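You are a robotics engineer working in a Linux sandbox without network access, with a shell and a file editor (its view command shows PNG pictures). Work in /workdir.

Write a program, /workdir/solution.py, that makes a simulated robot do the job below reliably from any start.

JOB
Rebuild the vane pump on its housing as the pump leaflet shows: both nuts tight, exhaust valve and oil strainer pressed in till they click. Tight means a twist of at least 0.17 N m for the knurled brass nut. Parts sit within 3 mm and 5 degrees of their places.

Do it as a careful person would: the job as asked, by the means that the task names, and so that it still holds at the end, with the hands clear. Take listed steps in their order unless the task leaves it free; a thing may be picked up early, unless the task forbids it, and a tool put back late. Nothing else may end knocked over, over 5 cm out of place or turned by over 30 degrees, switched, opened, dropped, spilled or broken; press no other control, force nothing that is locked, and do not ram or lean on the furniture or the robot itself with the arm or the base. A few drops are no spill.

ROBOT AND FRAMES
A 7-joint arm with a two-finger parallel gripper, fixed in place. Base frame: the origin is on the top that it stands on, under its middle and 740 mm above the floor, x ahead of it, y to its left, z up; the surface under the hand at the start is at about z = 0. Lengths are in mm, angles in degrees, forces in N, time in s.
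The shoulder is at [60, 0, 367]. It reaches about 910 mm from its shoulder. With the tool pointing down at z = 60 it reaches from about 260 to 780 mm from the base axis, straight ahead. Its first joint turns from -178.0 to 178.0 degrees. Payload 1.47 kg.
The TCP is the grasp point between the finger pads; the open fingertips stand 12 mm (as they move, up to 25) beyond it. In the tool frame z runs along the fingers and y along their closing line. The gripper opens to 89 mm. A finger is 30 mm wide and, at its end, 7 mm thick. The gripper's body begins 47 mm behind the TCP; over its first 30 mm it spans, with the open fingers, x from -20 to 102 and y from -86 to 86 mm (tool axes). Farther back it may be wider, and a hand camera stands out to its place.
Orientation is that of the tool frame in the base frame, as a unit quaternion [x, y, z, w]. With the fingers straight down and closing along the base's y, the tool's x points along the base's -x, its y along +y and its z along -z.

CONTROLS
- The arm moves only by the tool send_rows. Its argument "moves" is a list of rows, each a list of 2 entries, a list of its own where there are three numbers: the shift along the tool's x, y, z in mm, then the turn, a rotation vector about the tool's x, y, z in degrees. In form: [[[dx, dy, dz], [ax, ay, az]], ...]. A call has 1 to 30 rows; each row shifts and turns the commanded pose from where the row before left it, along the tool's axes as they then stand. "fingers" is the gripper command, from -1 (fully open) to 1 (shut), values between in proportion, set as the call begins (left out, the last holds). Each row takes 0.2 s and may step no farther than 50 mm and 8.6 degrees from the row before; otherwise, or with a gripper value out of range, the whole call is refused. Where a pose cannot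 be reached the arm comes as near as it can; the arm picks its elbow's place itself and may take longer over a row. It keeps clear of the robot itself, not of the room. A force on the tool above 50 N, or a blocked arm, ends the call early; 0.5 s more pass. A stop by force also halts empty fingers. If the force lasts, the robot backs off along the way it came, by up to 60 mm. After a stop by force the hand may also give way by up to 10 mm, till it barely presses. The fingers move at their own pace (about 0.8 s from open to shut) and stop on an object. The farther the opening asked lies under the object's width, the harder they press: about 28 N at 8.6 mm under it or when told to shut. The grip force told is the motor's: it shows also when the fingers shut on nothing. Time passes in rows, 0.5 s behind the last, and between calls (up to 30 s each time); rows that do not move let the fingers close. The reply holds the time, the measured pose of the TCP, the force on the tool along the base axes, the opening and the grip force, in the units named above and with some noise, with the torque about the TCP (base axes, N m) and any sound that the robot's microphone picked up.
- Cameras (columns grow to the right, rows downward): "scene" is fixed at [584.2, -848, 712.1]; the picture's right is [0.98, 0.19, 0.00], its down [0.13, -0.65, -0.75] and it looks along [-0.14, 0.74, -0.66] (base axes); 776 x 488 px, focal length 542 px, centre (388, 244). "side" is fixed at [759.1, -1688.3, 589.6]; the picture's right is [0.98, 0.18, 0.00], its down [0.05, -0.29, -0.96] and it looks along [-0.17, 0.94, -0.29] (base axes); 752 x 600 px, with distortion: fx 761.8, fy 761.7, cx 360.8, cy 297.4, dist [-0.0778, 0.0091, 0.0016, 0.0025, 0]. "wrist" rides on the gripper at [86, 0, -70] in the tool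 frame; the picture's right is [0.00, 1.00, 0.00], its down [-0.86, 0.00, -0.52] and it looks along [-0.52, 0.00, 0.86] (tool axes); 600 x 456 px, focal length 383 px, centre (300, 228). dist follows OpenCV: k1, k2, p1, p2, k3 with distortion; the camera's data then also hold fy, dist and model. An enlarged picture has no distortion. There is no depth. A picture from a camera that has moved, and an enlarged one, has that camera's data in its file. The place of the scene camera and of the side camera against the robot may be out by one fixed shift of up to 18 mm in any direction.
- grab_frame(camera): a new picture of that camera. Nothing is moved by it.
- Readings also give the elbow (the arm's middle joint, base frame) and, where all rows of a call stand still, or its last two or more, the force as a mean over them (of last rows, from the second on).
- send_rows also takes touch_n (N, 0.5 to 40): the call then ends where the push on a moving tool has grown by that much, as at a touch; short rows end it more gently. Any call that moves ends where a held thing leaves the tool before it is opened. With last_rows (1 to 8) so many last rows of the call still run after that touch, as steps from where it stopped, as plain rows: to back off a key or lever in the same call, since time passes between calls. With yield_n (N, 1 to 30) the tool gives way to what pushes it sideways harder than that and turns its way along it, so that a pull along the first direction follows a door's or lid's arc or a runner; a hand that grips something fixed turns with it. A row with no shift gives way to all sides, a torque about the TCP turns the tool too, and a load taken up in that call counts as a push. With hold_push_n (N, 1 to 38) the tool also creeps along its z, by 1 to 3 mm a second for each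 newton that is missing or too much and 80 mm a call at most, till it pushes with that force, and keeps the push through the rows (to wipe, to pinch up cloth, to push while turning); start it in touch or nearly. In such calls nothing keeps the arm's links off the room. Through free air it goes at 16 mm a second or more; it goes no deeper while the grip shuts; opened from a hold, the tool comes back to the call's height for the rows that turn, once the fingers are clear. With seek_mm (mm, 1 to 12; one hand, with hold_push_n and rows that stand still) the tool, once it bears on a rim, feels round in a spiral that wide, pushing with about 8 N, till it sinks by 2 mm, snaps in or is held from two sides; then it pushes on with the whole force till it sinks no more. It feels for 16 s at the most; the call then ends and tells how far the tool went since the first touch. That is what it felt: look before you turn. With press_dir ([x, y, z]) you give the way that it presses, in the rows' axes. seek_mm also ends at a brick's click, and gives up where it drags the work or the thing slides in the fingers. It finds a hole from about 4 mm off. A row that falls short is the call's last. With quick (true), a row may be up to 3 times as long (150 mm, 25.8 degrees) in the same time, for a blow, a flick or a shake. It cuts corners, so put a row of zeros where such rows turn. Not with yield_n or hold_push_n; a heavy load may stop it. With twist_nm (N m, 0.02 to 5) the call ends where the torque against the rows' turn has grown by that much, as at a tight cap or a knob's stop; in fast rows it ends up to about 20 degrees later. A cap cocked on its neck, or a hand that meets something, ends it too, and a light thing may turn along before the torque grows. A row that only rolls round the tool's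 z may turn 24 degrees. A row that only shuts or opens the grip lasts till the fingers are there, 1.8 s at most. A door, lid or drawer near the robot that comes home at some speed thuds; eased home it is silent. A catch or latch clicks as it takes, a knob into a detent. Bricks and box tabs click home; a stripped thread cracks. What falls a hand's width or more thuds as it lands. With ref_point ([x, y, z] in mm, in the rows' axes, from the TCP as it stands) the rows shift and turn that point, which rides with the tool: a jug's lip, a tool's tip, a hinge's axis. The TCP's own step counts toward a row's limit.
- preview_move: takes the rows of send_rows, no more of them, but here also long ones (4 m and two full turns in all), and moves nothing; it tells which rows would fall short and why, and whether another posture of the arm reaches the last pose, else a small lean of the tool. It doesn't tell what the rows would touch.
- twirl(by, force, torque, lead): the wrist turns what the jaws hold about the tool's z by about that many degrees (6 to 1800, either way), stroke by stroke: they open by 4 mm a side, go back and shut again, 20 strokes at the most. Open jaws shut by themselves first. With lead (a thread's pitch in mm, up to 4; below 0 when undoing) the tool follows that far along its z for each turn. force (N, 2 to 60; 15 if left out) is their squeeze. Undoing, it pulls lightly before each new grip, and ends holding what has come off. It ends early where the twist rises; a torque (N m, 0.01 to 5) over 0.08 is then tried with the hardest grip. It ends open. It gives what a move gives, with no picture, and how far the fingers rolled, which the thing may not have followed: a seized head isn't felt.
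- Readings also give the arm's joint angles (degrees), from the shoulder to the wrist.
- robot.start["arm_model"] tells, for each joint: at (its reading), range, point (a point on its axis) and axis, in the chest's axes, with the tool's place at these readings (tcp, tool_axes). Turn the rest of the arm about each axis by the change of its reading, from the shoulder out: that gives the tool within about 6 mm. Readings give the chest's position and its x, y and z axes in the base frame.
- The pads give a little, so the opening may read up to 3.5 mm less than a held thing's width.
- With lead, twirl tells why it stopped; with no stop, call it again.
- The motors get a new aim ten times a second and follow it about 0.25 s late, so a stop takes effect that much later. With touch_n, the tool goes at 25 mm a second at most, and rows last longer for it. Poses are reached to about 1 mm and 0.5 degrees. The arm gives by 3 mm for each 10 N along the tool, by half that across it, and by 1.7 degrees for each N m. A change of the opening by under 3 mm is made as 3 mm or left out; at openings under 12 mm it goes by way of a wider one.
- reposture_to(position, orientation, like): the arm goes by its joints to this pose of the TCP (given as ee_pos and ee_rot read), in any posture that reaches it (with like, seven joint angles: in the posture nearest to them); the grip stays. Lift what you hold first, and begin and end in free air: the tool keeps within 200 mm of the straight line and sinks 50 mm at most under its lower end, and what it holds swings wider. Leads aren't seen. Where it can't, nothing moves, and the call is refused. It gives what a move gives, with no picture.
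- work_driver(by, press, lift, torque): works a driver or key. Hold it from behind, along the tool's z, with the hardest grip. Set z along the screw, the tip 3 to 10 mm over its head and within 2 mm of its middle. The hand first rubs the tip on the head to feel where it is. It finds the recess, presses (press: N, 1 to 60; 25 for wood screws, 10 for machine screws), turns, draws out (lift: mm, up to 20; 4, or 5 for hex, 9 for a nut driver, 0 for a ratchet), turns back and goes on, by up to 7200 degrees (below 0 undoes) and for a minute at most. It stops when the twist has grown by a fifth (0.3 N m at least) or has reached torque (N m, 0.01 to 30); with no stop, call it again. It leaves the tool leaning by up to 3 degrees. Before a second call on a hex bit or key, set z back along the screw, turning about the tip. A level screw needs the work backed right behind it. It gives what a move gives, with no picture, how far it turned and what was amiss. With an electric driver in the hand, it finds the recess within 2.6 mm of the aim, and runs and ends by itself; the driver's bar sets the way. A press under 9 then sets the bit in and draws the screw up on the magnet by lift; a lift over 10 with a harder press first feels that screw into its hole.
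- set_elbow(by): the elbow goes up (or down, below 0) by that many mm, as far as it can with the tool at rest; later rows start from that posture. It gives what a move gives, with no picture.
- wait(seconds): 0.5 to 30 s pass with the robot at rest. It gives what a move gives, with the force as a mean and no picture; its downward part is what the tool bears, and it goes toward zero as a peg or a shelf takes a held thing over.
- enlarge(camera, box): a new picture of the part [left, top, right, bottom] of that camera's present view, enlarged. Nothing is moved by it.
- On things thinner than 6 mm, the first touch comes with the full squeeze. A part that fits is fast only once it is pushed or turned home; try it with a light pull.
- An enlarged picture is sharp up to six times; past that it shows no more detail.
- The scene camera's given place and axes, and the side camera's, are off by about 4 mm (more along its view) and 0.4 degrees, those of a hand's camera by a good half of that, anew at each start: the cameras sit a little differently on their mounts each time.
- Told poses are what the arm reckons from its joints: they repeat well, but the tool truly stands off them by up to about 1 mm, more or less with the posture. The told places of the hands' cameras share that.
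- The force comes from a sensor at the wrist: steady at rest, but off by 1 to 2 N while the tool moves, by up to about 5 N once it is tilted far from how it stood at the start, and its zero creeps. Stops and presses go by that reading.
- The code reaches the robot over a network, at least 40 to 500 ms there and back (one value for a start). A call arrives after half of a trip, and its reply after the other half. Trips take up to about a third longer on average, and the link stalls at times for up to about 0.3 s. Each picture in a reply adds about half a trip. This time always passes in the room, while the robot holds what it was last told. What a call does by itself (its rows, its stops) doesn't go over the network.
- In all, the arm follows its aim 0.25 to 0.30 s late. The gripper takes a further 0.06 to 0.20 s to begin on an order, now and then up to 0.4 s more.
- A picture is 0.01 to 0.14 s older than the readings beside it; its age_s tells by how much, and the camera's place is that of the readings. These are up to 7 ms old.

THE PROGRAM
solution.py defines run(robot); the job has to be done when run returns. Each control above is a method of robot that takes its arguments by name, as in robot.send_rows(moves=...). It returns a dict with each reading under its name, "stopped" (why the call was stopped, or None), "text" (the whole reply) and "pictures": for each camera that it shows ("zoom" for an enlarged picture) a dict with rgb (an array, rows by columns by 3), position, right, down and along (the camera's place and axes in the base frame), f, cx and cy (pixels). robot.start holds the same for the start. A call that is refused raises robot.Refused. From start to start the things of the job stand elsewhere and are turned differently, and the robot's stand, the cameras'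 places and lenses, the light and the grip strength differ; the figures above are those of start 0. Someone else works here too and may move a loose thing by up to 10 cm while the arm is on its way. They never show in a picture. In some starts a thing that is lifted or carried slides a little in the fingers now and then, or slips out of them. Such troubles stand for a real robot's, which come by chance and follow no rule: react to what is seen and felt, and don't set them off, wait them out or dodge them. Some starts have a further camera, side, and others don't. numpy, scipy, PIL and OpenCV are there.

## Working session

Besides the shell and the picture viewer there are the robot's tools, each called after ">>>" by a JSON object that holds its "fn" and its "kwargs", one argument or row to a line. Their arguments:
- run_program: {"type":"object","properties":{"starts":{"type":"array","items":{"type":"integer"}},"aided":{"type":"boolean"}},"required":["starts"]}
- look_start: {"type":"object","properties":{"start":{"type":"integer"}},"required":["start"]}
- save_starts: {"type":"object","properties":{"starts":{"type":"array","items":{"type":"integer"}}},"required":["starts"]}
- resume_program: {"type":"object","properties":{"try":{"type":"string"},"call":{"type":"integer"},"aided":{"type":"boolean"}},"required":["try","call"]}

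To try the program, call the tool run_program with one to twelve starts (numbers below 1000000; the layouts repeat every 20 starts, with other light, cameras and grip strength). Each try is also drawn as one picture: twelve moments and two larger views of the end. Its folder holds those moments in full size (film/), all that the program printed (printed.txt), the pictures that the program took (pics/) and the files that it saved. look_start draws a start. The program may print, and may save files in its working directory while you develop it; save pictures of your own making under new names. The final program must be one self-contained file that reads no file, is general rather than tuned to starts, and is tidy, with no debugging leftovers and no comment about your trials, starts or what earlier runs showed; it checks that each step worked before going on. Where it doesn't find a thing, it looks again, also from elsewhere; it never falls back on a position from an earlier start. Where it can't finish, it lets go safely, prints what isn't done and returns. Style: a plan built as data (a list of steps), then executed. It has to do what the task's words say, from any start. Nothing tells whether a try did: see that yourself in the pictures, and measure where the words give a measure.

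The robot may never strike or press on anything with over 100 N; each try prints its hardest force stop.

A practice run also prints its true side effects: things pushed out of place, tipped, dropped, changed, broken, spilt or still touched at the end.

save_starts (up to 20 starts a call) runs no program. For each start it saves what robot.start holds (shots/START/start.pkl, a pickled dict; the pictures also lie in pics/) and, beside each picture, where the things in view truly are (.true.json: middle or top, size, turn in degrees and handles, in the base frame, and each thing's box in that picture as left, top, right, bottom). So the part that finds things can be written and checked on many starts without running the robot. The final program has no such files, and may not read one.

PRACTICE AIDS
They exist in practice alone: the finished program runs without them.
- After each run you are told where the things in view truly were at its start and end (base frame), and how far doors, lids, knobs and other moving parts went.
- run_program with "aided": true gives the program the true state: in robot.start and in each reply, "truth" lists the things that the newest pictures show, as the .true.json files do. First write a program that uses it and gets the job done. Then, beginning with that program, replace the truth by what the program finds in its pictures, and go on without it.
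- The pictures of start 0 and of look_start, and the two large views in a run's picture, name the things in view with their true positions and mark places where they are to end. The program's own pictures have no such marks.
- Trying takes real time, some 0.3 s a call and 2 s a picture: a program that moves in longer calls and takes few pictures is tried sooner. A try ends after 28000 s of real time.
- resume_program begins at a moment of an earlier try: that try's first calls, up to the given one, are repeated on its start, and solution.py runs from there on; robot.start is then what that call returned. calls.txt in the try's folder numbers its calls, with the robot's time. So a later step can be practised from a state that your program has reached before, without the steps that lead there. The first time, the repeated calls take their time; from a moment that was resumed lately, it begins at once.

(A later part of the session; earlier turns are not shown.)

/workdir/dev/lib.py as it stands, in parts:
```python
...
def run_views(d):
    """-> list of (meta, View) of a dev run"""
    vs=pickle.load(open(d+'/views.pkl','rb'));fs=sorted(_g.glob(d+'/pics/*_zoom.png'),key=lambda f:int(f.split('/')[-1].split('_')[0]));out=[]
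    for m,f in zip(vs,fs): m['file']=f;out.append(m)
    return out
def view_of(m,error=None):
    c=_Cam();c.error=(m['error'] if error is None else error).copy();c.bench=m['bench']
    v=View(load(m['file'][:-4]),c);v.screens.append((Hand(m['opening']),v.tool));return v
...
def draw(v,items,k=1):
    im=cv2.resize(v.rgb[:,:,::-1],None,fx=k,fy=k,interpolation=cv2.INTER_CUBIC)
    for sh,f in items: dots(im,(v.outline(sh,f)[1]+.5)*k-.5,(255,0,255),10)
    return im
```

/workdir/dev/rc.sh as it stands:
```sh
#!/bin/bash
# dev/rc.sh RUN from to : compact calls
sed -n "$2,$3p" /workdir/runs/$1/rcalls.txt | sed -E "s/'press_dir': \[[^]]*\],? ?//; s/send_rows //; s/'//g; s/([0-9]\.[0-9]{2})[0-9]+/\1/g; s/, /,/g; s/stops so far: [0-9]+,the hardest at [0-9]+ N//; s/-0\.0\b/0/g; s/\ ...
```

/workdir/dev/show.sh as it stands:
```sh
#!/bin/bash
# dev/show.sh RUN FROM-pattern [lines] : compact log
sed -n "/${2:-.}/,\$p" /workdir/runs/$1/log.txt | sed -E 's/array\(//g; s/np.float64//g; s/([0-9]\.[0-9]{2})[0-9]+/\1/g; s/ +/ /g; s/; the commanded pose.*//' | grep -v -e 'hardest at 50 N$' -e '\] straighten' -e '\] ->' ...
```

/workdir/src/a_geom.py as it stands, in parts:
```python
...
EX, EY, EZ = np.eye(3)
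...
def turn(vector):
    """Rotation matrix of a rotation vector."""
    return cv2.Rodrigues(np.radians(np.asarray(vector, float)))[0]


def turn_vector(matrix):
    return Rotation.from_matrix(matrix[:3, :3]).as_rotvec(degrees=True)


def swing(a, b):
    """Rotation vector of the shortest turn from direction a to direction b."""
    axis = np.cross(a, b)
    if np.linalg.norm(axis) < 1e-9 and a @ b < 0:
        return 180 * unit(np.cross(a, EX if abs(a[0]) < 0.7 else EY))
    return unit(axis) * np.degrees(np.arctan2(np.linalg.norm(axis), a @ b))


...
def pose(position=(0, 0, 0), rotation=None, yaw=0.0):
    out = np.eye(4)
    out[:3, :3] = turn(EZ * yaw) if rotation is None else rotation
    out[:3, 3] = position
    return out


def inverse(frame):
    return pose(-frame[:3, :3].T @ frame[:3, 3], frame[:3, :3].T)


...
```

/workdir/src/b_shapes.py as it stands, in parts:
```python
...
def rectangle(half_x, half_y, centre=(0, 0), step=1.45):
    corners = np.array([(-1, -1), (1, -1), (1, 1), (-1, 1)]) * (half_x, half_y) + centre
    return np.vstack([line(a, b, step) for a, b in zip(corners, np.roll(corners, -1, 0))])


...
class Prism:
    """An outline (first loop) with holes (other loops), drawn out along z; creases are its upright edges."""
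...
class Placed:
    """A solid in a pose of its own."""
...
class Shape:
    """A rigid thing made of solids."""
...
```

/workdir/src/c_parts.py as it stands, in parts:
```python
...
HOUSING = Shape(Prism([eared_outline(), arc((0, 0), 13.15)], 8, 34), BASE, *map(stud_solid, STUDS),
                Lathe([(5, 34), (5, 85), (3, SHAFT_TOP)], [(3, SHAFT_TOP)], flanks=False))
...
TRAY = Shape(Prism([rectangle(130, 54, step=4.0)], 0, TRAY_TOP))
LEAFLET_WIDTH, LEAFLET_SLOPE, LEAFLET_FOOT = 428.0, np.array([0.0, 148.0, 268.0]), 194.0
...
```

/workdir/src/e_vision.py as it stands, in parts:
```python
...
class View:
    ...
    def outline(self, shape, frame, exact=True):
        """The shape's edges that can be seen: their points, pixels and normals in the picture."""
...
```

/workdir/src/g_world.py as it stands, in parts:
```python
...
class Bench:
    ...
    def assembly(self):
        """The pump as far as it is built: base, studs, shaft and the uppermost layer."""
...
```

```bash
cd /workdir && cat dev/lib.py dev/pic.py dev/ed.py dev/build.py; for r in 21 22 23 25 32 37; do echo $r; grep -c TROUBLE runs/013_start$r/log.txt; grep -e '=====' runs/013_start$r/log.txt | tr '\n' ' ' | sed 's/=====//g'; echo; done
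```

```text
import glob as _g, pickle, json, time, sys
for _f in sorted(_g.glob('/workdir/src/[a-z]_*.py')): exec(compile(open(_f).read(),_f,'exec'))
def load(name):
    p=json.load(open(name+'.json'));p={k:(np.array(v) if isinstance(v,list) else v) for k,v in p.items()};p['rgb']=cv2.imread(name+'.png')[:,:,::-1].copy();return p
def dots(im,uv,c=(0,255,255),r=14):
    for u in uv:
        if abs(u).max()<5000: cv2.circle(im,tuple(np.int32(u*16)),r,c,-1,cv2.LINE_AA,4)
np.set_printoptions(precision=2,suppress=True,linewidth=200)
KINDS={k.name:k for k in list(globals().values()) if isinstance(k,Kind)}
class _Cam: pass
def run_views(d):
    """-> list of (meta, View) of a dev run"""
    vs=pickle.load(open(d+'/views.pkl','rb'));fs=sorted(_g.glob(d+'/pics/*_zoom.png'),key=lambda f:int(f.split('/')[-1].split('_')[0]));out=[]
    for m,f in zip(vs,fs): m['file']=f;out.append(m)
    return out
def view_of(m,error=None):
    c=_Cam();c.error=(m['error'] if error is None else error).copy();c.bench=m['bench']
    v=View(load(m['file'][:-4]),c);v.screens.append((Hand(m['opening']),v.tool));return v
def bench_of(m):
    b=Bench(np.array([60.,0,367]));b.pump,b.tray,b.leaflet=m['pump'],m['tray'],m['leaflet']
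    b.loose=[Part(KINDS[n],f) for n,f in m['loose']];b.fitted=[Part(KINDS[n],f) for n,f in m['fitted']];return b
def note(*a): print(*[round(float(x),2) if isinstance(x,(float,np.floating)) else x for x in a])
def draw(v,items,k=1):
    im=cv2.resize(v.rgb[:,:,::-1],None,fx=k,fy=k,interpolation=cv2.INTER_CUBIC)
    for sh,f in items: dots(im,(v.outline(sh,f)[1]+.5)*k-.5,(255,0,255),10)
    return im
"""pic.py out cols RUN:call[,call..] ... : montage of the zoom pictures taken at these (log) calls"""
exec(open('/workdir/dev/lib.py').read())
ims=[]
for a in sys.argv[3:]:
    r,cs=a.split(':');vs={m['call']:m for m in run_views('/workdir/runs/'+r)}
    for c in cs.split(','):
        im=cv2.resize(cv2.imread(vs[int(c)]['file']),(500,380));cv2.putText(im,f'{r} {c}',(4,16),0,.5,(0,255,255),1);ims.append(im)
n=int(sys.argv[2]);ims+=[ims[0]*0]*(-len(ims)%n)
cv2.imwrite(sys.argv[1],np.vstack([np.hstack(ims[k:k+n]) for k in range(0,len(ims),n)]))
def sub(p,*pairs):
    p='/workdir/src/'+p;s=open(p).read()
    for a,b in pairs:
        if isinstance(a,tuple):
            i=s.index(a[0]);j=s.index(a[1],i) if a[1] else len(s);s=s[:i]+b+s[j:]
        else:
            assert s.count(a)==1,(p,a,s.count(a));s=s.replace(a,b)
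    open(p,'w').write(s)
import glob,sys,re
s=''.join(open(f).read() for f in sorted(glob.glob('/workdir/src/[a-z]_*.py')))
if 'final' in sys.argv: s=''.join(l for l in s.splitlines(True) if not re.match(r'\s*note\(',l))
else:
    s+=open('/workdir/dev/hooks.py').read()
    for f in sys.argv[1:]: s+=open(f).read()
open('/workdir/solution.py','w').write(s.rstrip()+'\n');compile(s,'solution.py','exec');print(len(s.splitlines()),'lines')
21
8
[38 84s]  shaft seal [64 138s]  tall rotor [81 191s]  tall ring [101 229s]  brown vane [133 295s]  brown vane [158 356s]  middle plate [175 392s]  short rotor [191 424s]  short ring [208 455s]  green vane [229 496s]  green vane 
22
10
[31 64s]  shaft seal [57 126s]  tall rotor [100 222s]  tall ring [146 314s]  brown vane [170 366s]  brown vane [195 419s]  middle plate [214 480s]  short rotor [231 517s]  short ring [248 554s]  green vane [271 596s]  green vane [314 677s]  end cover [330 707s]  washer 
23
11
[55 131s]  shaft seal [81 193s]  tall rotor [98 237s]  tall ring [116 285s]  brown vane [164 404s]  brown vane [186 456s]  middle plate [203 494s]  short rotor [220 527s]  short ring [236 560s]  green vane [267 614s]  green vane [303 688s]  end cover [322 724s]  washer 
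25
8
[69 184s]  shaft seal [95 245s]  tall rotor [112 283s]  tall ring [130 342s]  brown vane [153 390s]  brown vane [175 443s]  middle plate [192 481s]  short rotor [209 515s]  short ring [226 550s]  green vane [245 588s]  green vane 
32
9
[70 158s]  shaft seal [96 221s]  tall rotor [131 284s]  tall ring [149 319s]  brown vane [173 368s]  brown vane [195 413s]  middle plate [212 447s]  short rotor [229 480s]  short ring [282 580s]  green vane [301 617s]  green vane [322 648s]  end cover [338 675s]  washer 
37
9
[60 152s]  shaft seal [88 230s]  tall rotor [126 305s]  tall ring [144 348s]  brown vane [184 454s]  brown vane [208 515s]  middle plate [225 557s]  short rotor [241 594s]  short ring [258 632s]  green vane 
```

```bash
cd /workdir && python3 dev/pic.py v/m.png 3 013_start22:341,348,351,354,378,381
```

```text
(no output)
```

View /workdir/v/m.png

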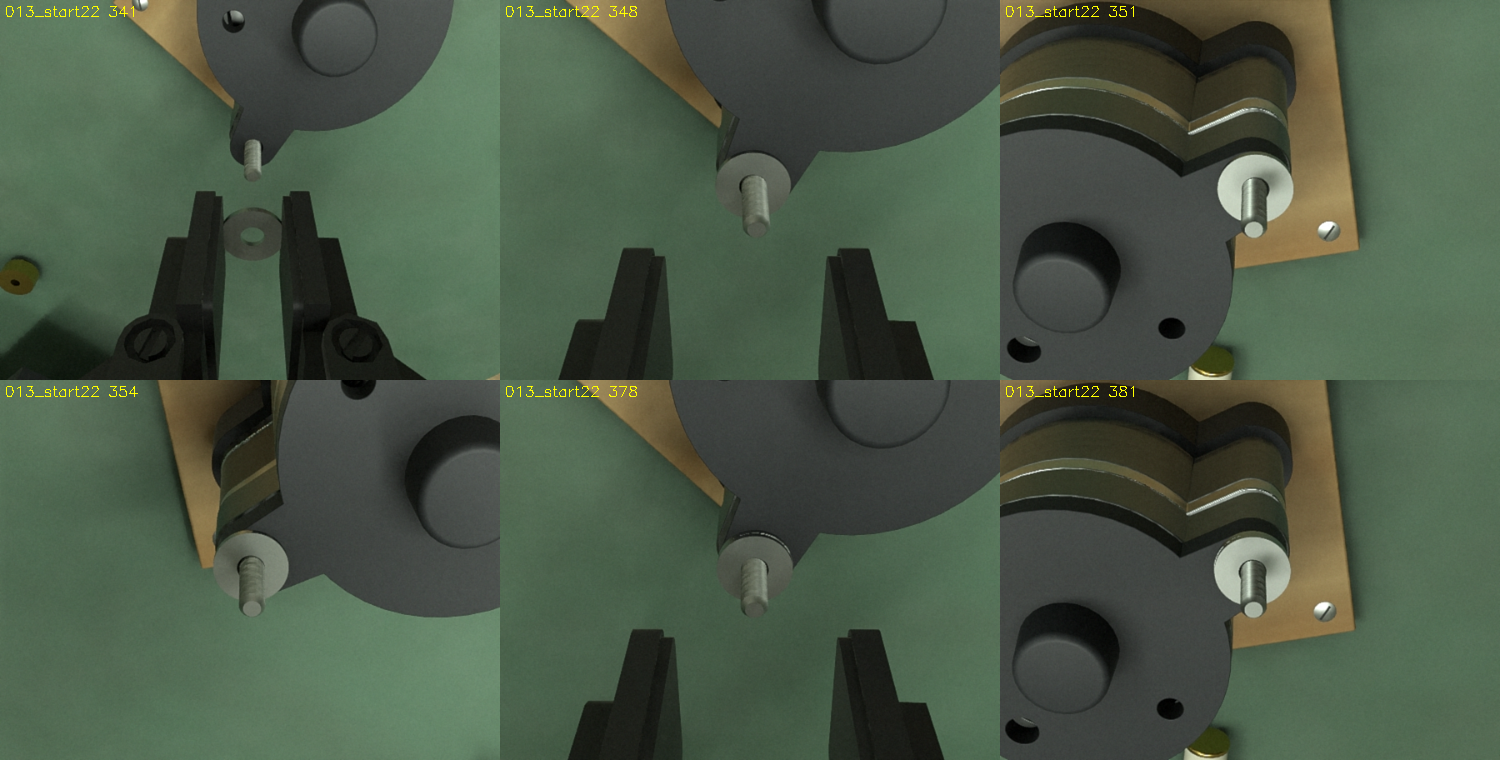

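```bash
cd /workdir
dev/show.sh 013_start21 '229 496s' 400 | grep -v noway | head -70
```

```text
[229 496s] pump [-0.09 -0.08 0.05] -0.02 0.76
[229 496s] sight 0 [ 0.31 -0.43 0. 0. 0. -0.9 ] 0.57 1.0
[229 496s] ===== green vane
[238 510s] saw green vane [ 416.35 -133.6 7.65] 0 0.92
[243 523s] saw green vane [ 414.21 -137.38 7.65] 0 0.77
[249 530s] saw green vane [375.12 -76.41 10. ] 2 0.69
[249 530s] saw green vane [383.15 -87.7 15.65] 0 0.59
[252 534s] saw green vane [ 405.59 -133.66 7.65] 0 0.92
[258 542s] saw green vane [396.94 -27.46 18. ] 2 0.65
[264 550s] saw green vane [392.01 -19.62 10. ] 2 0.64
[264 550s] TROUBLE it is not clear how the green vane lies
[267 553s] saw green vane [379.18 -81.22 10. ] 2 0.58
[273 560s] saw green vane [ 414.12 -134.88 15.65] 0 0.92
[273 560s] saw green vane [374.73 -28.23 10. ] 2 0.9
[282 574s] saw green vane [ 414.09 -132.57 7.65] 0 0.82
[285 579s] saw green vane [ 409.11 -133.81 7.65] 0 0.63
[291 586s] saw green vane [383.85 -90.66 18. ] 2 0.65
[294 590s] saw green vane [818.74 -81.31 10. ] 2 0.69
[341 666s] saw green vane [789.38 -70.84 10. ] 2 0.71
[341 666s] saw green vane [863.42 -97.9 7.65] 0 0.67
[341 666s] saw green vane [772.33 -44.56 7.65] 0 0.65
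[346 678s] TROUBLE it is not clear how the green vane lies
[358 689s] saw green vane [382.04 -34.13 10. ] 2 0.71
[358 689s] saw green vane [ 410.01 -135.8 7.65] 0 0.56
[367 704s] saw green vane [ 397.1 -100.41 15.65] 0 0.58
[374 714s] saw green vane [755.77 -63.61 7.65] 0 0.59
[415 784s] saw green vane [823.73 76.89 7.65] 0 0.65
[415 784s] saw green vane [907.53 134.65 10. ] 2 0.6
[426 804s] saw green vane [ 415.53 -127.88 7.65] 0 1.0
[429 808s] saw green vane [ 413.87 -134.88 15.65] 0 0.87
[432 812s] TROUBLE there is no place to look from
[432 812s] TROUBLE there is no place to look from
[441 825s] saw green vane [375.94 -66.59 15.65] 0 0.6
[465 866s] saw green vane [ 410.11 -127.18 7.65] 0 0.95
[474 876s] saw green vane [ 413.04 -131.73 7.65] 0 0.87
[474 876s] saw green vane [410.39 -23.42 15.65] 0 0.56
[477 881s] saw green vane [ 408.11 -135.75 7.65] 0 0.59
[486 892s] saw green vane [375.47 -66.76 15.65] 0 0.63
[510 932s] saw green vane [ 413.76 -134.46 15.65] 0 1.0
[510 932s] TROUBLE it is not clear how the green vane lies
[513 936s] saw green vane [ 408.55 -135.61 7.65] 0 0.62
[522 949s] saw green vane [ 413.77 -134.89 15.65] 0 0.99
[522 949s] saw green vane [390.8 -22.95 18. ] 2 0.82
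[528 956s] saw green vane [370.47 -88.56 7.65] 0 0.57
[534 962s] saw green vane [ 414.12 -134.93 15.65] 0 0.87
[534 962s] saw green vane [374.6 -28.51 10. ] 2 0.83
[541 974s] TROUBLE it is not clear how the green vane lies
[544 977s] saw green vane [ 413.68 -135.26 15.65] 0 0.86
[547 981s] saw green vane [ 409.28 -133.79 7.65] 0 0.59
[553 988s] saw green vane [383.28 -87.83 15.65] 0 0.6
[556 992s] saw green vane [ 413.4 -134.78 15.65] 0 0.95
[559 995s] saw green vane [425.07 -62.35 89.65] 0 0.55
[565 1002s] saw green vane [390.33 -43.23 15.65] 0 0.69
[571 1009s] saw green vane [ 413.62 -132.35 7.65] 0 0.83
[574 1013s] saw green vane [ 408.88 -133.89 7.65] 0 0.62
[574 1013s] TROUBLE it is not clear how the green vane lies
[580 1021s] saw green vane [383.78 -90.77 18. ] 2 0.77
[583 1025s] saw green vane [382.34 -34.08 10. ] 2 0.74
[583 1025s] saw green vane [ 410.15 -135.67 7.65] 0 0.56
[598 1048s] saw green vane [810.28 -89.46 7.65] 0 0.56
[598 1048s] saw green vane [757.94 -65.81 7.65] 0 0.56
[641 1121s] saw green vane [908.42 136.05 10. ] 2 0.56
[641 1121s] saw green vane [823.7 77.7 7.65] 0 0.56
[655 1147s] TROUBLE there is no place to look from
[655 1147s] Traceback (most recent call last):
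 File "solution.py", line 2102, in run
 try: _run(_Spy(robot))
 ~~~~^^^^^^^^^^^^^
 File "solution.py", line 2061, in run
 execute(fitter, plan)
```

```bash
cd /workdir && dev/show.sh 013_start25 '245 588s' 400 | grep -v noway | head -30; grep 'saw green' runs/013_start25/log.txt | head -20; echo;  dev/show.sh 013_start37 '258 632s' 400 | grep -v noway | head -60
```

```text
[245 588s] pump [0.14 0.12 0.05] 0.03 0.56
[245 588s] sight 0 [ 0.23 0.3 0.01 0. 0. -0.44] 0.67 1.0
[245 588s] ===== green vane
[245 588s] TROUBLE there is no place to look from
[248 591s] saw green vane [376.79 -26.38 10. ] 2 0.87
[254 600s] saw green vane [438.1 -15.42 2.5 ] 1 0.57
[260 609s] saw green vane [410.58 -9.23 18. ] 2 0.68
[269 627s] saw green vane [414.62 -8.97 15.65] 0 0.7
[272 632s] saw green vane [414.37 -9.27 15.65] 0 0.69
[274 638s] grasp green vane 5 [11. 0. 22.09] pick 16.0 118.39 place 16.0 134.92
[275 638s] hover [414.67 -9.22 15.65] 0.92
[277 642s] TROUBLE the fingers met something beside the green vane
[281 651s] saw green vane [409.3 -4.37 7.65] 0 0.57
[284 656s] saw green vane [415.13 -3.38 7.65] 0 0.56
[287 661s] saw green vane [410.2 -4.9 7.65] 0 0.58
[288 661s] restage (0, 0.0) []
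[288 661s] TROUBLE the hand cannot get at the green vane
[289 661s] restage (0, 0.0) []
[289 661s] TROUBLE the hand cannot get at the green vane
[290 661s] restage (0, 0.0) []
[290 661s] TROUBLE the hand cannot get at the green vane
[291 661s] restage (0, 0.0) []
[291 661s] TROUBLE the hand cannot get at the green vane
[292 661s] restage (0, 0.0) []
[292 661s] TROUBLE the hand cannot get at the green vane
[293 661s] restage (0, 0.0) []
[293 661s] TROUBLE the hand cannot get at the green vane
[293 661s] Traceback (most recent call last):
 File "solution.py", line 1890, in fetch
 return self.hand.pick(part, planner.fitting_grasps())
[20 33s]   saw green vane [509.79  25.92   7.65] 0 0.95
[24 44s]   saw green vane [510.22  25.55   7.65] 0 0.94
[53 140s]   saw green vane [741.81 150.22   2.5 ] 1 0.65
[229 555s]   saw green vane [509.5   26.05   7.65] 0 0.62
[248 591s]   saw green vane [376.79 -26.38  10.  ] 2 0.87
[254 600s]   saw green vane [438.1  -15.42   2.5 ] 1 0.57
[260 609s]   saw green vane [410.58  -9.23  18.  ] 2 0.68
[269 627s]   saw green vane [414.62  -8.97  15.65] 0 0.7
[272 632s]   saw green vane [414.37  -9.27  15.65] 0 0.69
[281 651s]   saw green vane [409.3   -4.37   7.65] 0 0.57
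[284 656s]   saw green vane [415.13  -3.38   7.65] 0 0.56
[287 661s]   saw green vane [410.2   -4.9    7.65] 0 0.58

[258 632s] pump [ 0.11 0.15 -0.05] 0.05 0.76
[258 632s] sight 0 [ 0.08 0.47 0.14 0. 0. -0.11] 0.82 1.0
[258 632s] ===== green vane
[261 638s] saw green vane [ 237.96 -499.06 2.5 ] 1 0.76
[270 660s] saw green vane [ 284.02 -454.13 18. ] 2 0.94
[273 665s] TROUBLE there is no place to look from
[280 676s] TROUBLE there is no place to look from
[284 683s] saw green vane [ 237.58 -498.91 2.5 ] 1 0.83
[288 694s] saw green vane [ 236.49 -498.53 2.5 ] 1 0.68
[289 694s] restage (1, 5.49e-11) [(1, 5.49e-11)]
[292 726s] grasp green vane 20 [12.5 0. 22.43] pick 32.0 -79.66 place 32.0 60.34
[293 726s] hover [ 236.97 -498.78 2.5 ] 0.48
[293 726s] rival green vane [ 236.83 -499.19 7.64] (0, 0.0) 0.66
[293 726s] TROUBLE the green vane lies otherwise than it seemed
[300 738s] saw green vane [ 283.56 -453.65 15.65] 0 0.86
[300 738s] saw green vane [ 236.5 -496.21 2.5 ] 1 0.7
[306 746s] saw green vane [ 235.75 -498.55 2.5 ] 1 0.63
[311 758s] saw green vane [ 237.58 -499.06 2.5 ] 1 0.73
[312 758s] restage (1, 5.49e-11) [(1, 5.49e-11)]
[314 797s] grasp green vane 20 [12.5 0. 22.43] pick 32.0 -80.07 place 32.0 -20.07
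[315 797s] hover [ 237.05 -498.77 2.5 ] 0.51
[315 797s] rival green vane [ 236.98 -499.13 7.64] (0, 0.0) 0.68
[315 797s] TROUBLE the green vane lies otherwise than it seemed
[323 810s] saw green vane [ 283.83 -454.03 15.65] 0 0.86
[323 810s] saw green vane [ 236.77 -496.63 2.5 ] 1 0.69
[326 815s] saw green vane [ 284.23 -453.75 15.65] 0 0.95
[327 815s] restage (0, 0.0) [(0, 0.0)]
[330 832s] grasp green vane 20 [12.5 0. 20.99] pick 0.0 149.56 place 0.0 -90.44
[331 832s] hover [ 285.55 -446.24 15.65] 0.09
[331 832s] TROUBLE the green vane is not where it was seen
[336 845s] saw green vane [ 236.53 -498.31 2.5 ] 1 0.67
[340 856s] saw green vane [ 237.69 -499.17 2.5 ] 1 0.72
[341 856s] restage (1, 5.49e-11) [(1, 5.49e-11)]
[343 884s] grasp green vane 20 [12.5 0. 22.43] pick 32.0 -79.55 place 32.0 60.45
[344 884s] hover [ 237.26 -498.67 2.5 ] 0.47
[344 884s] rival green vane [ 237.09 -498.92 7.64] (0, 0.0) 0.68
[344 884s] TROUBLE the green vane lies otherwise than it seemed
[351 895s] saw green vane [ 283.61 -453.66 15.65] 0 0.91
[351 895s] saw green vane [ 236.56 -496.23 2.5 ] 1 0.69
[357 903s] saw green vane [ 235.77 -498.46 2.5 ] 1 0.68
[361 914s] saw green vane [ 237.6 -499.04 2.5 ] 1 0.73
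[362 914s] restage (1, 5.49e-11) [(1, 5.49e-11)]
[364 952s] grasp green vane 20 [12.5 0. 22.43] pick 32.0 -79.86 place 32.0 -19.86
[365 952s] hover [ 237.21 -498.83 2.5 ] 0.59
[368 960s] gripped 20.1 24.9 [-0.72 0.11 -0.3 ] err [-0.45 -0.18 0.26]
[372 968s] held [-0.23 -0.01 -0.03] [-0. -0. 0.02] 0.59
[372 968s] slid? [-0.5 -0.01 -0.57] [-0. 3.14 0.1 ] 1.0
[374 974s] lower [ 0.16 -0.09 1.91] [-0.5 0.4 -0.3] True
[382 986s] saw green vane [ -48.04 -395.37 2.5 ] 1 0.94
[385 992s] saw green vane [ -48.91 -396.75 2.5 ] 1 0.76
[386 992s] restage (1, 5.49e-11) [(0, 0.0)]
[388 1002s] grasp green vane 20 [12.5 0. 22.13] pick 64.0 -19.86 place 26.0 -90.0
[389 1002s] hover [ -51.29 -394.26 2.49] 0.82
[391 1008s] TROUBLE the fingers met something beside the green vane
[395 1015s] saw green vane [ -48.12 -395.55 2.5 ] 1 0.94
[398 1021s] saw green vane [ -48.62 -396.7 2.5 ] 1 0.76
[399 1021s] restage (1, 5.49e-11) [(0, 0.0)]
[401 1031s] grasp green vane 20 [12.5 0. 22.13] pick 64.0 -19.78 place 26.0 -90.0
[402 1031s] hover [ -50.92 -395.59 2.5 ] 0.77
[404 1037s] TROUBLE the fingers met something beside the green vane
```

```bash
cd /workdir && python3 dev/pic.py v/m.png 3 013_start21:238,243,249,252,273,282 013_start25:248,275,281; dev/rc.sh 013_start25 274 279; dev/rc.sh 013_start37 388 392; grep housing runs/013_start{21,25,37}/log.txt
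```

```text
274 {rows: 14,sum: [-7.3,-17.3,112.4,-14.3,-5,-77.2]} [415.5,-12.9,89.5] [0.3,0,0.4] [0.02,0.07,-0.03] 12.9 0.1 [-8.1,11.7,4.9,152,-62.3,16.4,-61.5] 
275 enlarge {camera: wrist,box: [208,108,392,248]} 
276 {rows: 5,sum: [8.8,0,31.6,1.2,0,4.1]} [415.4,-13.3,56.7] [0.4,0,0.5] [0.02,0.07,-0.03] 12.9 0 [-7.6,19.6,3.7,147.9,-73,15.9,-47.1] 
277 {touch_n: 4,rows: 8,sum: [2.9,0.3,12.3,0,0,0]} [415.5,-13.6,48.8] [-0.2,0.2,0.7] [0.02,0.06,-0.03] 12.9 0.5 [-6.9,21.5,2.9,146.8,-75.7,15.5,-44.4] stopped in row 6: TOUCH
278 {rows: 12,sum: [-31.8,0.1,-110.8,0,0,0]} [416.1,-13.7,164.3] [0.2,-0.2,0.4] [0.03,0.04,-0.01] 12.9 0.1 [-10.4,-5.2,12.6,155.6,-31.4,26.8,-84.3] 
279 preview_move {rows: 22,sum: [12.9,36,-19.8,18.1,1.1,153.6]} every row is in reach
388 {rows: 17,sum: [44.1,41.7,94.4,34,-45.8,55.6]} [-31.9,-401.6,71] [-0.9,0.3,-0.5] [0.02,0.01,0.03] 25.8 0.1 [-75.8,46.8,-2.3,110.6,-49.8,76.3,-20.6] 
389 enlarge {camera: wrist,box: [182,27,423,210]} 
390 {rows: 3,sum: [-10.3,-1,-1.7,1.1,0,0.6]} [-34.3,-398.9,80.4] [-0.9,0.3,-0.7] [0.03,0.03,0.03] 25.8 0.1 [-76,45.3,-2.4,111.3,-49.1,76.9,-21.1] 
391 {touch_n: 4,rows: 25,sum: [49.6,0.9,24,0,0,0]} [-33.8,-399.7,59.5] [-0.9,0.1,-0.7] [0.04,0.04,0] 25.8 0 [-76.8,48.7,-1.7,109.4,-49.8,76.1,-19.7] stopped in row 11: TOUCH
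392 {rows: 8,sum: [-59.3,-0.3,-29,0,0,0]} [-34.3,-399.9,125.3] [-0.7,0.1,-0.7] [0.04,0.04,0.02] 25.8 0.1 [-75.8,38.4,-2.2,114,-48.6,80,-24] 
runs/013_start21/log.txt:[16 23s] housing [ 1.02 -2.09  2.33 -0.02  0.19  0.19] [431.47 -77.36   0.  ] [  0.     0.   -45.09] [0.85 0.9  0.87 0.83 0.95]
runs/013_start25/log.txt:[17 29s] housing [ 0.37 -0.78 -4.86 -0.01  0.07  0.29] [432.22 -77.32   0.  ] [  0.     0.   -44.99] [0.92 0.88 0.88 0.94 0.89]
runs/013_start37/log.txt:[17 30s] housing [ 0.26  0.53 -1.43  0.   -0.28  0.13] [ 250.02 -410.86    0.  ] [ -0.    -0.   -90.22] [0.9  0.81 0.87 0.84 0.89]
```

View /workdir/v/m.png

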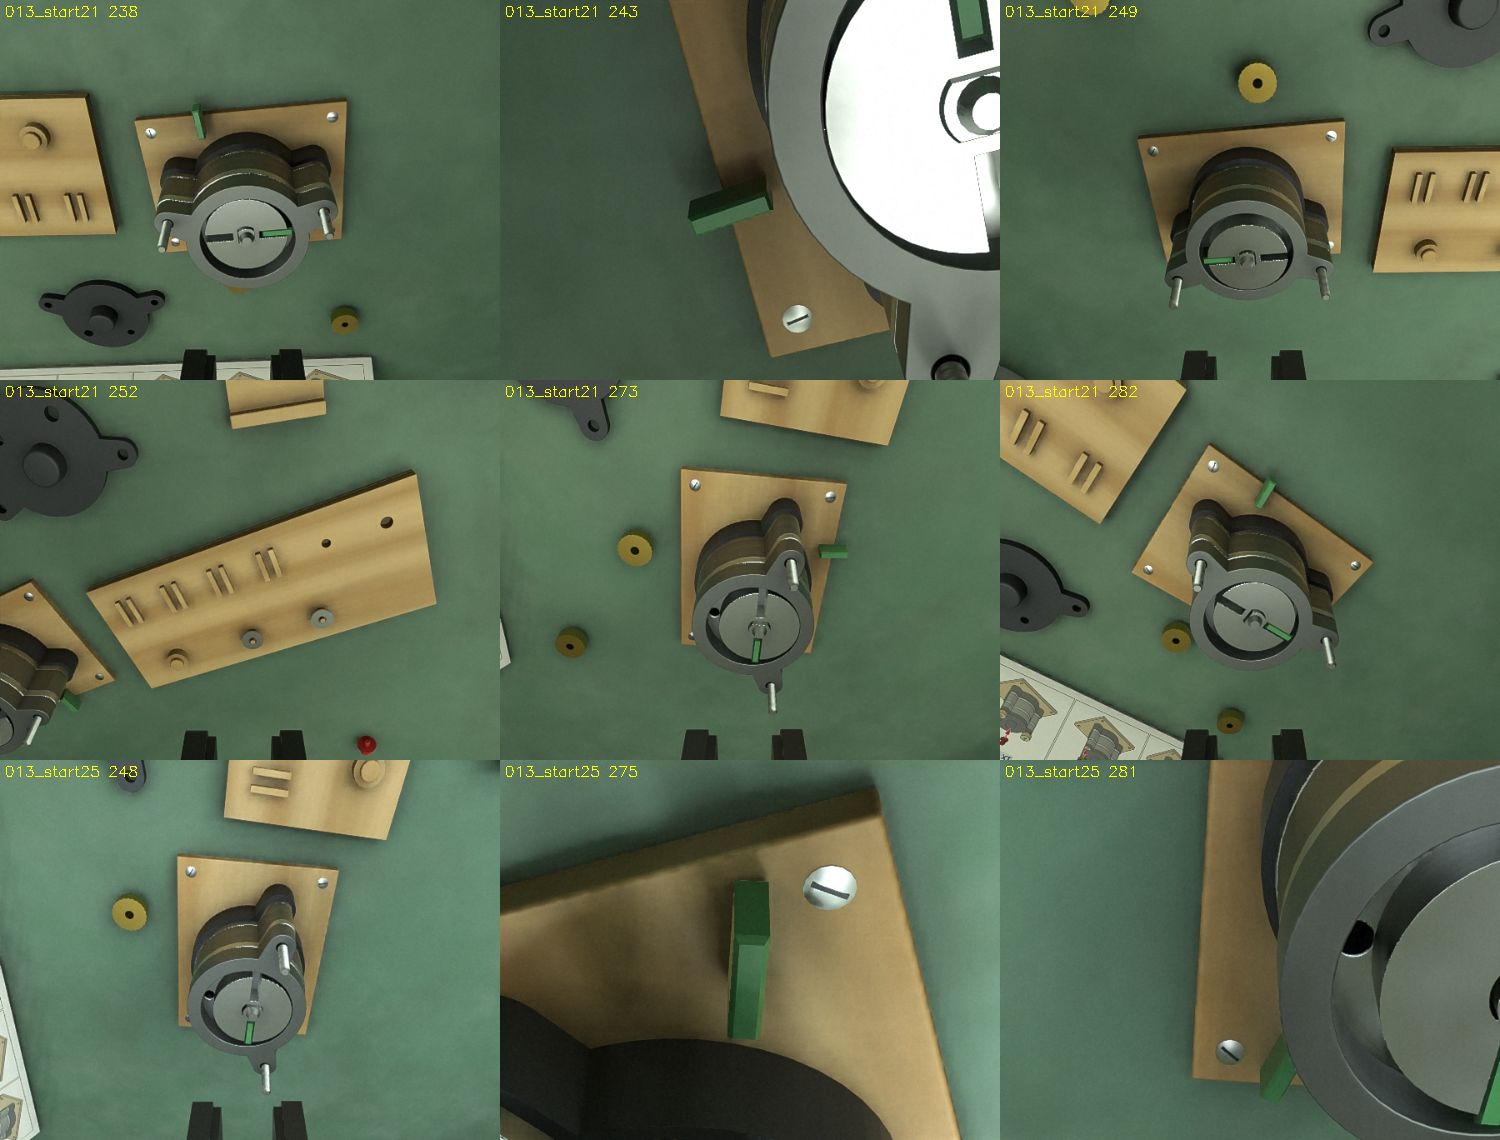

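```bash
cd /workdir
cat > /tmp/a.py <<'E'
exec(open('/workdir/dev/lib.py').read())
ims=[]
vs=run_views('/workdir/runs/013_start25')
for m in vs[1:5]:
    v=view_of(m,vs[6]['error']);ims.append(draw(v,[(HOUSING,vs[6]['pump'])],1.25))
cv2.imwrite('/workdir/v/m.png',np.vstack([np.hstack(ims[:2]),np.hstack(ims[2:])]))
E
python3 /tmp/a.py
```

```text
(no output)
```

View /workdir/v/m.png

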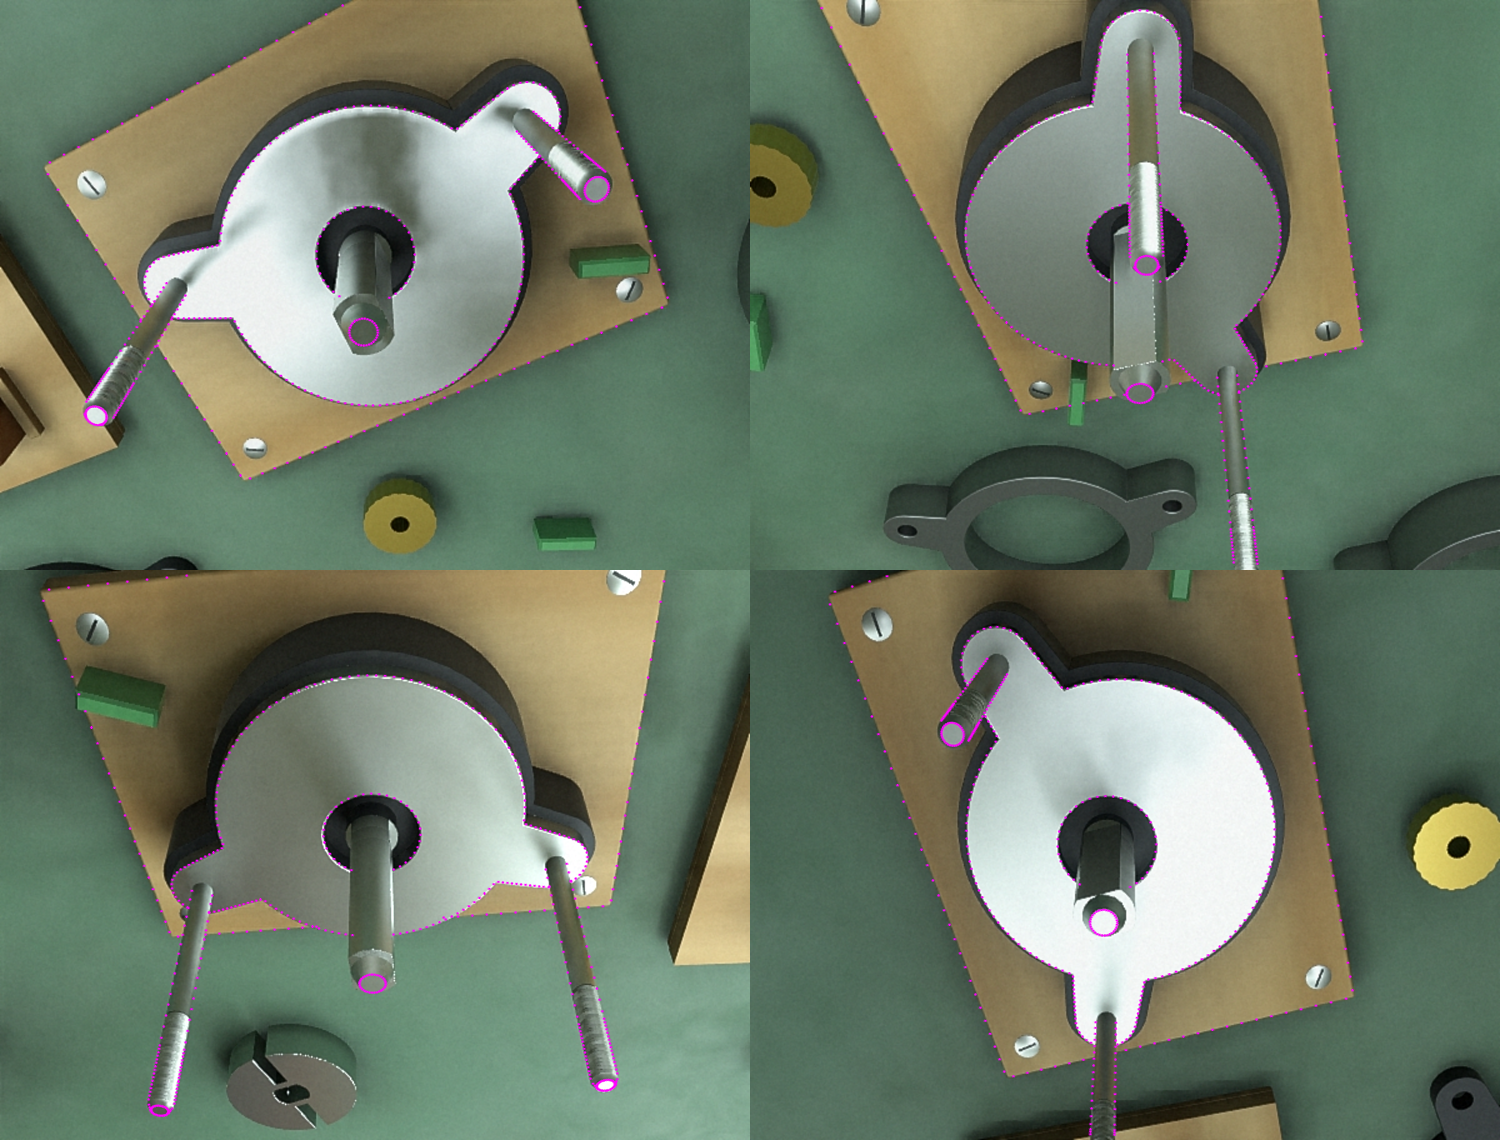

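```bash
cd /workdir && python3 dev/pic.py v/m.png 3 013_start37:284,288,293,331,372,389; dev/show.sh 013_start37 '258 632s' 400 | grep -B5 'no place to look' | head -14;  dev/show.sh 013_start21 '229 496s' 900 | grep -B4 'no place to look' | head -7; grep -n -B2 -A1 'at 50 N' runs/013_start21/rcalls.txt | head -5 | cut -c1-330
```

```text
[258 632s] pump [ 0.11 0.15 -0.05] 0.05 0.76
[258 632s] sight 0 [ 0.08 0.47 0.14 0. 0. -0.11] 0.82 1.0
[258 632s] ===== green vane
[261 638s] saw green vane [ 237.96 -499.06 2.5 ] 1 0.76
[270 660s] saw green vane [ 284.02 -454.13 18. ] 2 0.94
[273 665s] TROUBLE there is no place to look from
[280 676s] TROUBLE there is no place to look from
[415 784s] noway [210.21 292.79 247.36] ([18.64, 22.22, -0. ]), -40.00) [ 51.11 -19.38 -4.57 153.16 34.97 53.5 63.81] [ -2.6 38.7 -18.8 77.4 28.7 52.9 129.1]
[415 784s] noway [175.11 322.24 276.29] ([12.21, 14.55, -0. ]), -40.00) [ 63.89 -24.03 -3.51 151.11 22.22 51.43 86.93] [ -2.6 38.7 -18.8 77.4 28.7 52.9 129.1]
[426 804s] saw green vane [ 415.53 -127.88 7.65] 0 1.0
[429 808s] saw green vane [ 413.87 -134.88 15.65] 0 0.87
[432 812s] TROUBLE there is no place to look from
[432 812s] TROUBLE there is no place to look from
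--
58-58 send_rows {'rows': 12, 'sum': [-0.1, 0.1, 92.0, 0.1, -0.1, 0.0]} [431.8, -78.0, 68.8] [0.3, 0.3, -0.1] [-0.05, 0.05, 0.0] 17.2 0.0 [2.4, 19.2, -11.6, 146.6, 13.5, 15.1, 23.3] 
59-59 send_rows {'touch_n': 3, 'rows': 7, 'sum': [-0.0, -0.0, 11.0, 0.0, 0.0, 0.0]} [432.4, -77.9, 65.1] [-0.3, 0.3, 0.7] [-0.04, 0.0, 0.0] 17.2 0.0 [2.0, 20.0, -11.0, 146.3, 14.0, 14.5, 23.0] stopped in row 5: TOUCH
60:60 send_rows {'hold_push_n': 24, 'press_dir': [-0.0033845311950015523, -0.004669871902959378, 0.9999833684841961], 'rows': 12, 'sum': [0.0, 0.0, 0.0, 0.0, 0.0, 0.0]} [432.8, -77.6, 64.4] [0.2, 0.0, -0.1] [-0.01, 0.03, 0.0] 17.2 0.1 [2.1, 20.2, -11.1, 146.1, 14.0, 14.6, 23.0] stopped in row 6: the force on the tool passed its 
61-61 send_rows {'hold_push_n': 36, 'press_dir': [-0.001535993058706864, -0.005434096609896261, 0.9999840555325658], 'rows': 12, 'sum': [0.0, 0.0, 0.0, 0.0, 0.0, 0.0]} [434.8, -76.8, 59.0] [-9.7, 3.6, 33.7] [-0.05, 0.46, -0.03] 22.8 3.6 [2.1, 21.6, -10.8, 145.4, 14.6, 14.0, 23.0] 
```

View /workdir/v/m.png

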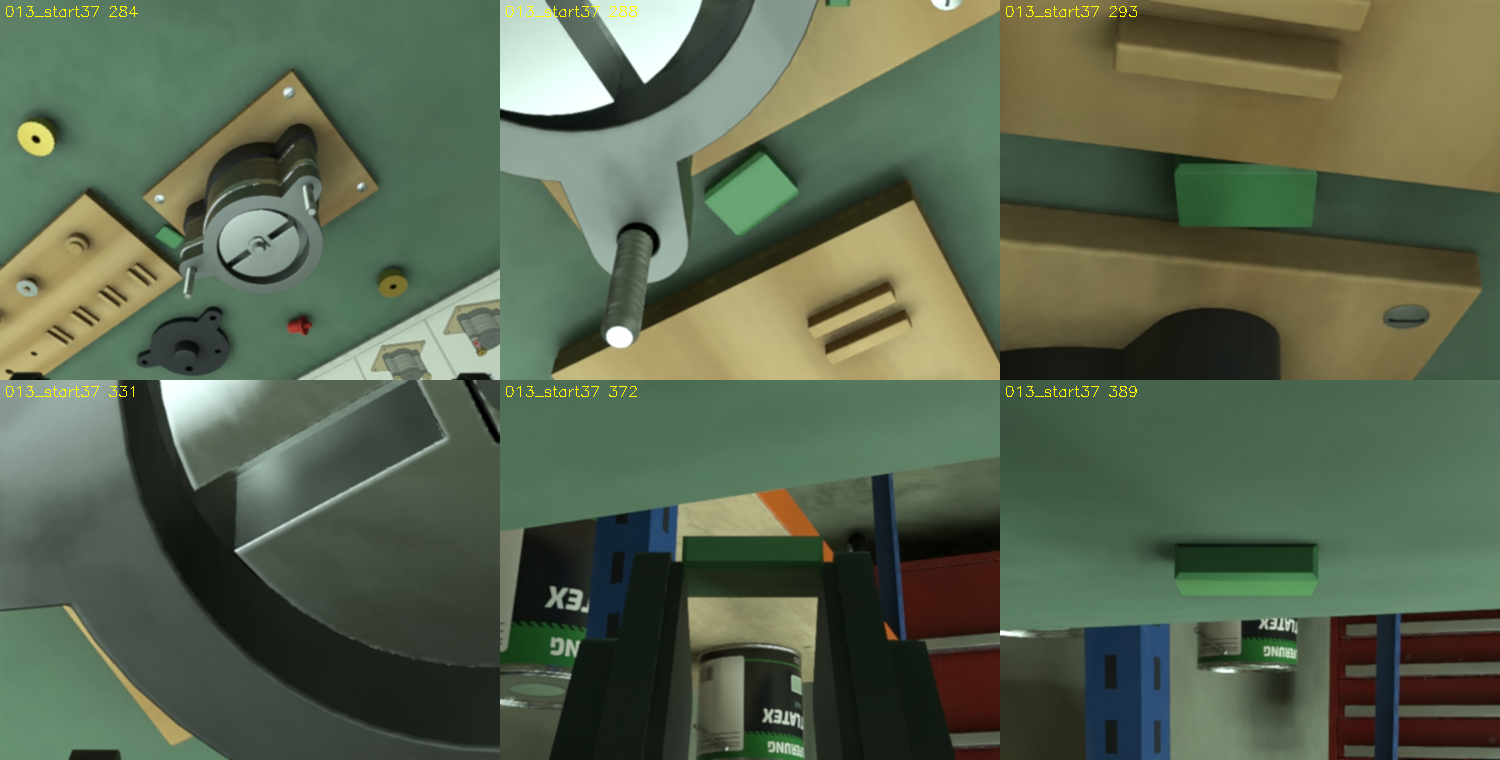

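```bash
cd /workdir
cat > /tmp/a.py <<'E'
exec(open('/workdir/dev/lib.py').read())
ims=[]
slope=np.linalg.norm(LEAFLET_SLOPE)
L=Shape(Placed(Prism([rectangle(LEAFLET_WIDTH/2,slope/2,(0,slope/2),6.0)],-2,0),pose(rotation=turn(swing(EY,LEAFLET_SLOPE)))))
for r in (25,37,32):
    vs=run_views(f'/workdir/runs/013_start{r}')
    sc=[]
    for m in vs[5:24]:
        v=view_of(m);sc.append((len(v.outline(L,m['leaflet'])[0]),len(v.outline(TRAY,m['tray'])[0]),m,v))
    for k in (0,1):
        _,_,m,v=max(sc,key=lambda s:s[k]);ims.append(cv2.resize(draw(v,[(L,m['leaflet']),(TRAY,m['tray'])]),(520,395)))
        print(r,m['call'],(inverse(m['pump'])@m['leaflet'])[:2,3],turn_vector(inverse(m['pump'])@m['leaflet'])[2],(inverse(m['pump'])@m['tray'])[:2,3],turn_vector(inverse(m['pump'])@m['tray'])[2])
cv2.imwrite('/workdir/v/m.png',np.vstack([np.hstack(ims[::2]),np.hstack(ims[1::2])]))
E
python3 /tmp/a.py
```

```text
25 24 [-27.55 208.07] -2.0082604691465358 [233.34 -33.09] 176.9917395308535
25 27 [-27.55 208.07] -2.0082604691465358 [233.34 -33.09] 176.9917395308535
37 31 [  2.21 209.31] 2.219673382849157 [238.14 -33.79] -179.78032661715088
37 27 [  2.21 209.31] 2.219673382849157 [238.14 -33.79] -179.78032661715088
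32 33 [-42.13 224.27] -0.9655120931059733 [287.05 -76.53] 166.03448790689404
32 26 [-42.13 224.27] -0.9655120931059733 [287.05 -76.53] 166.03448790689404
```

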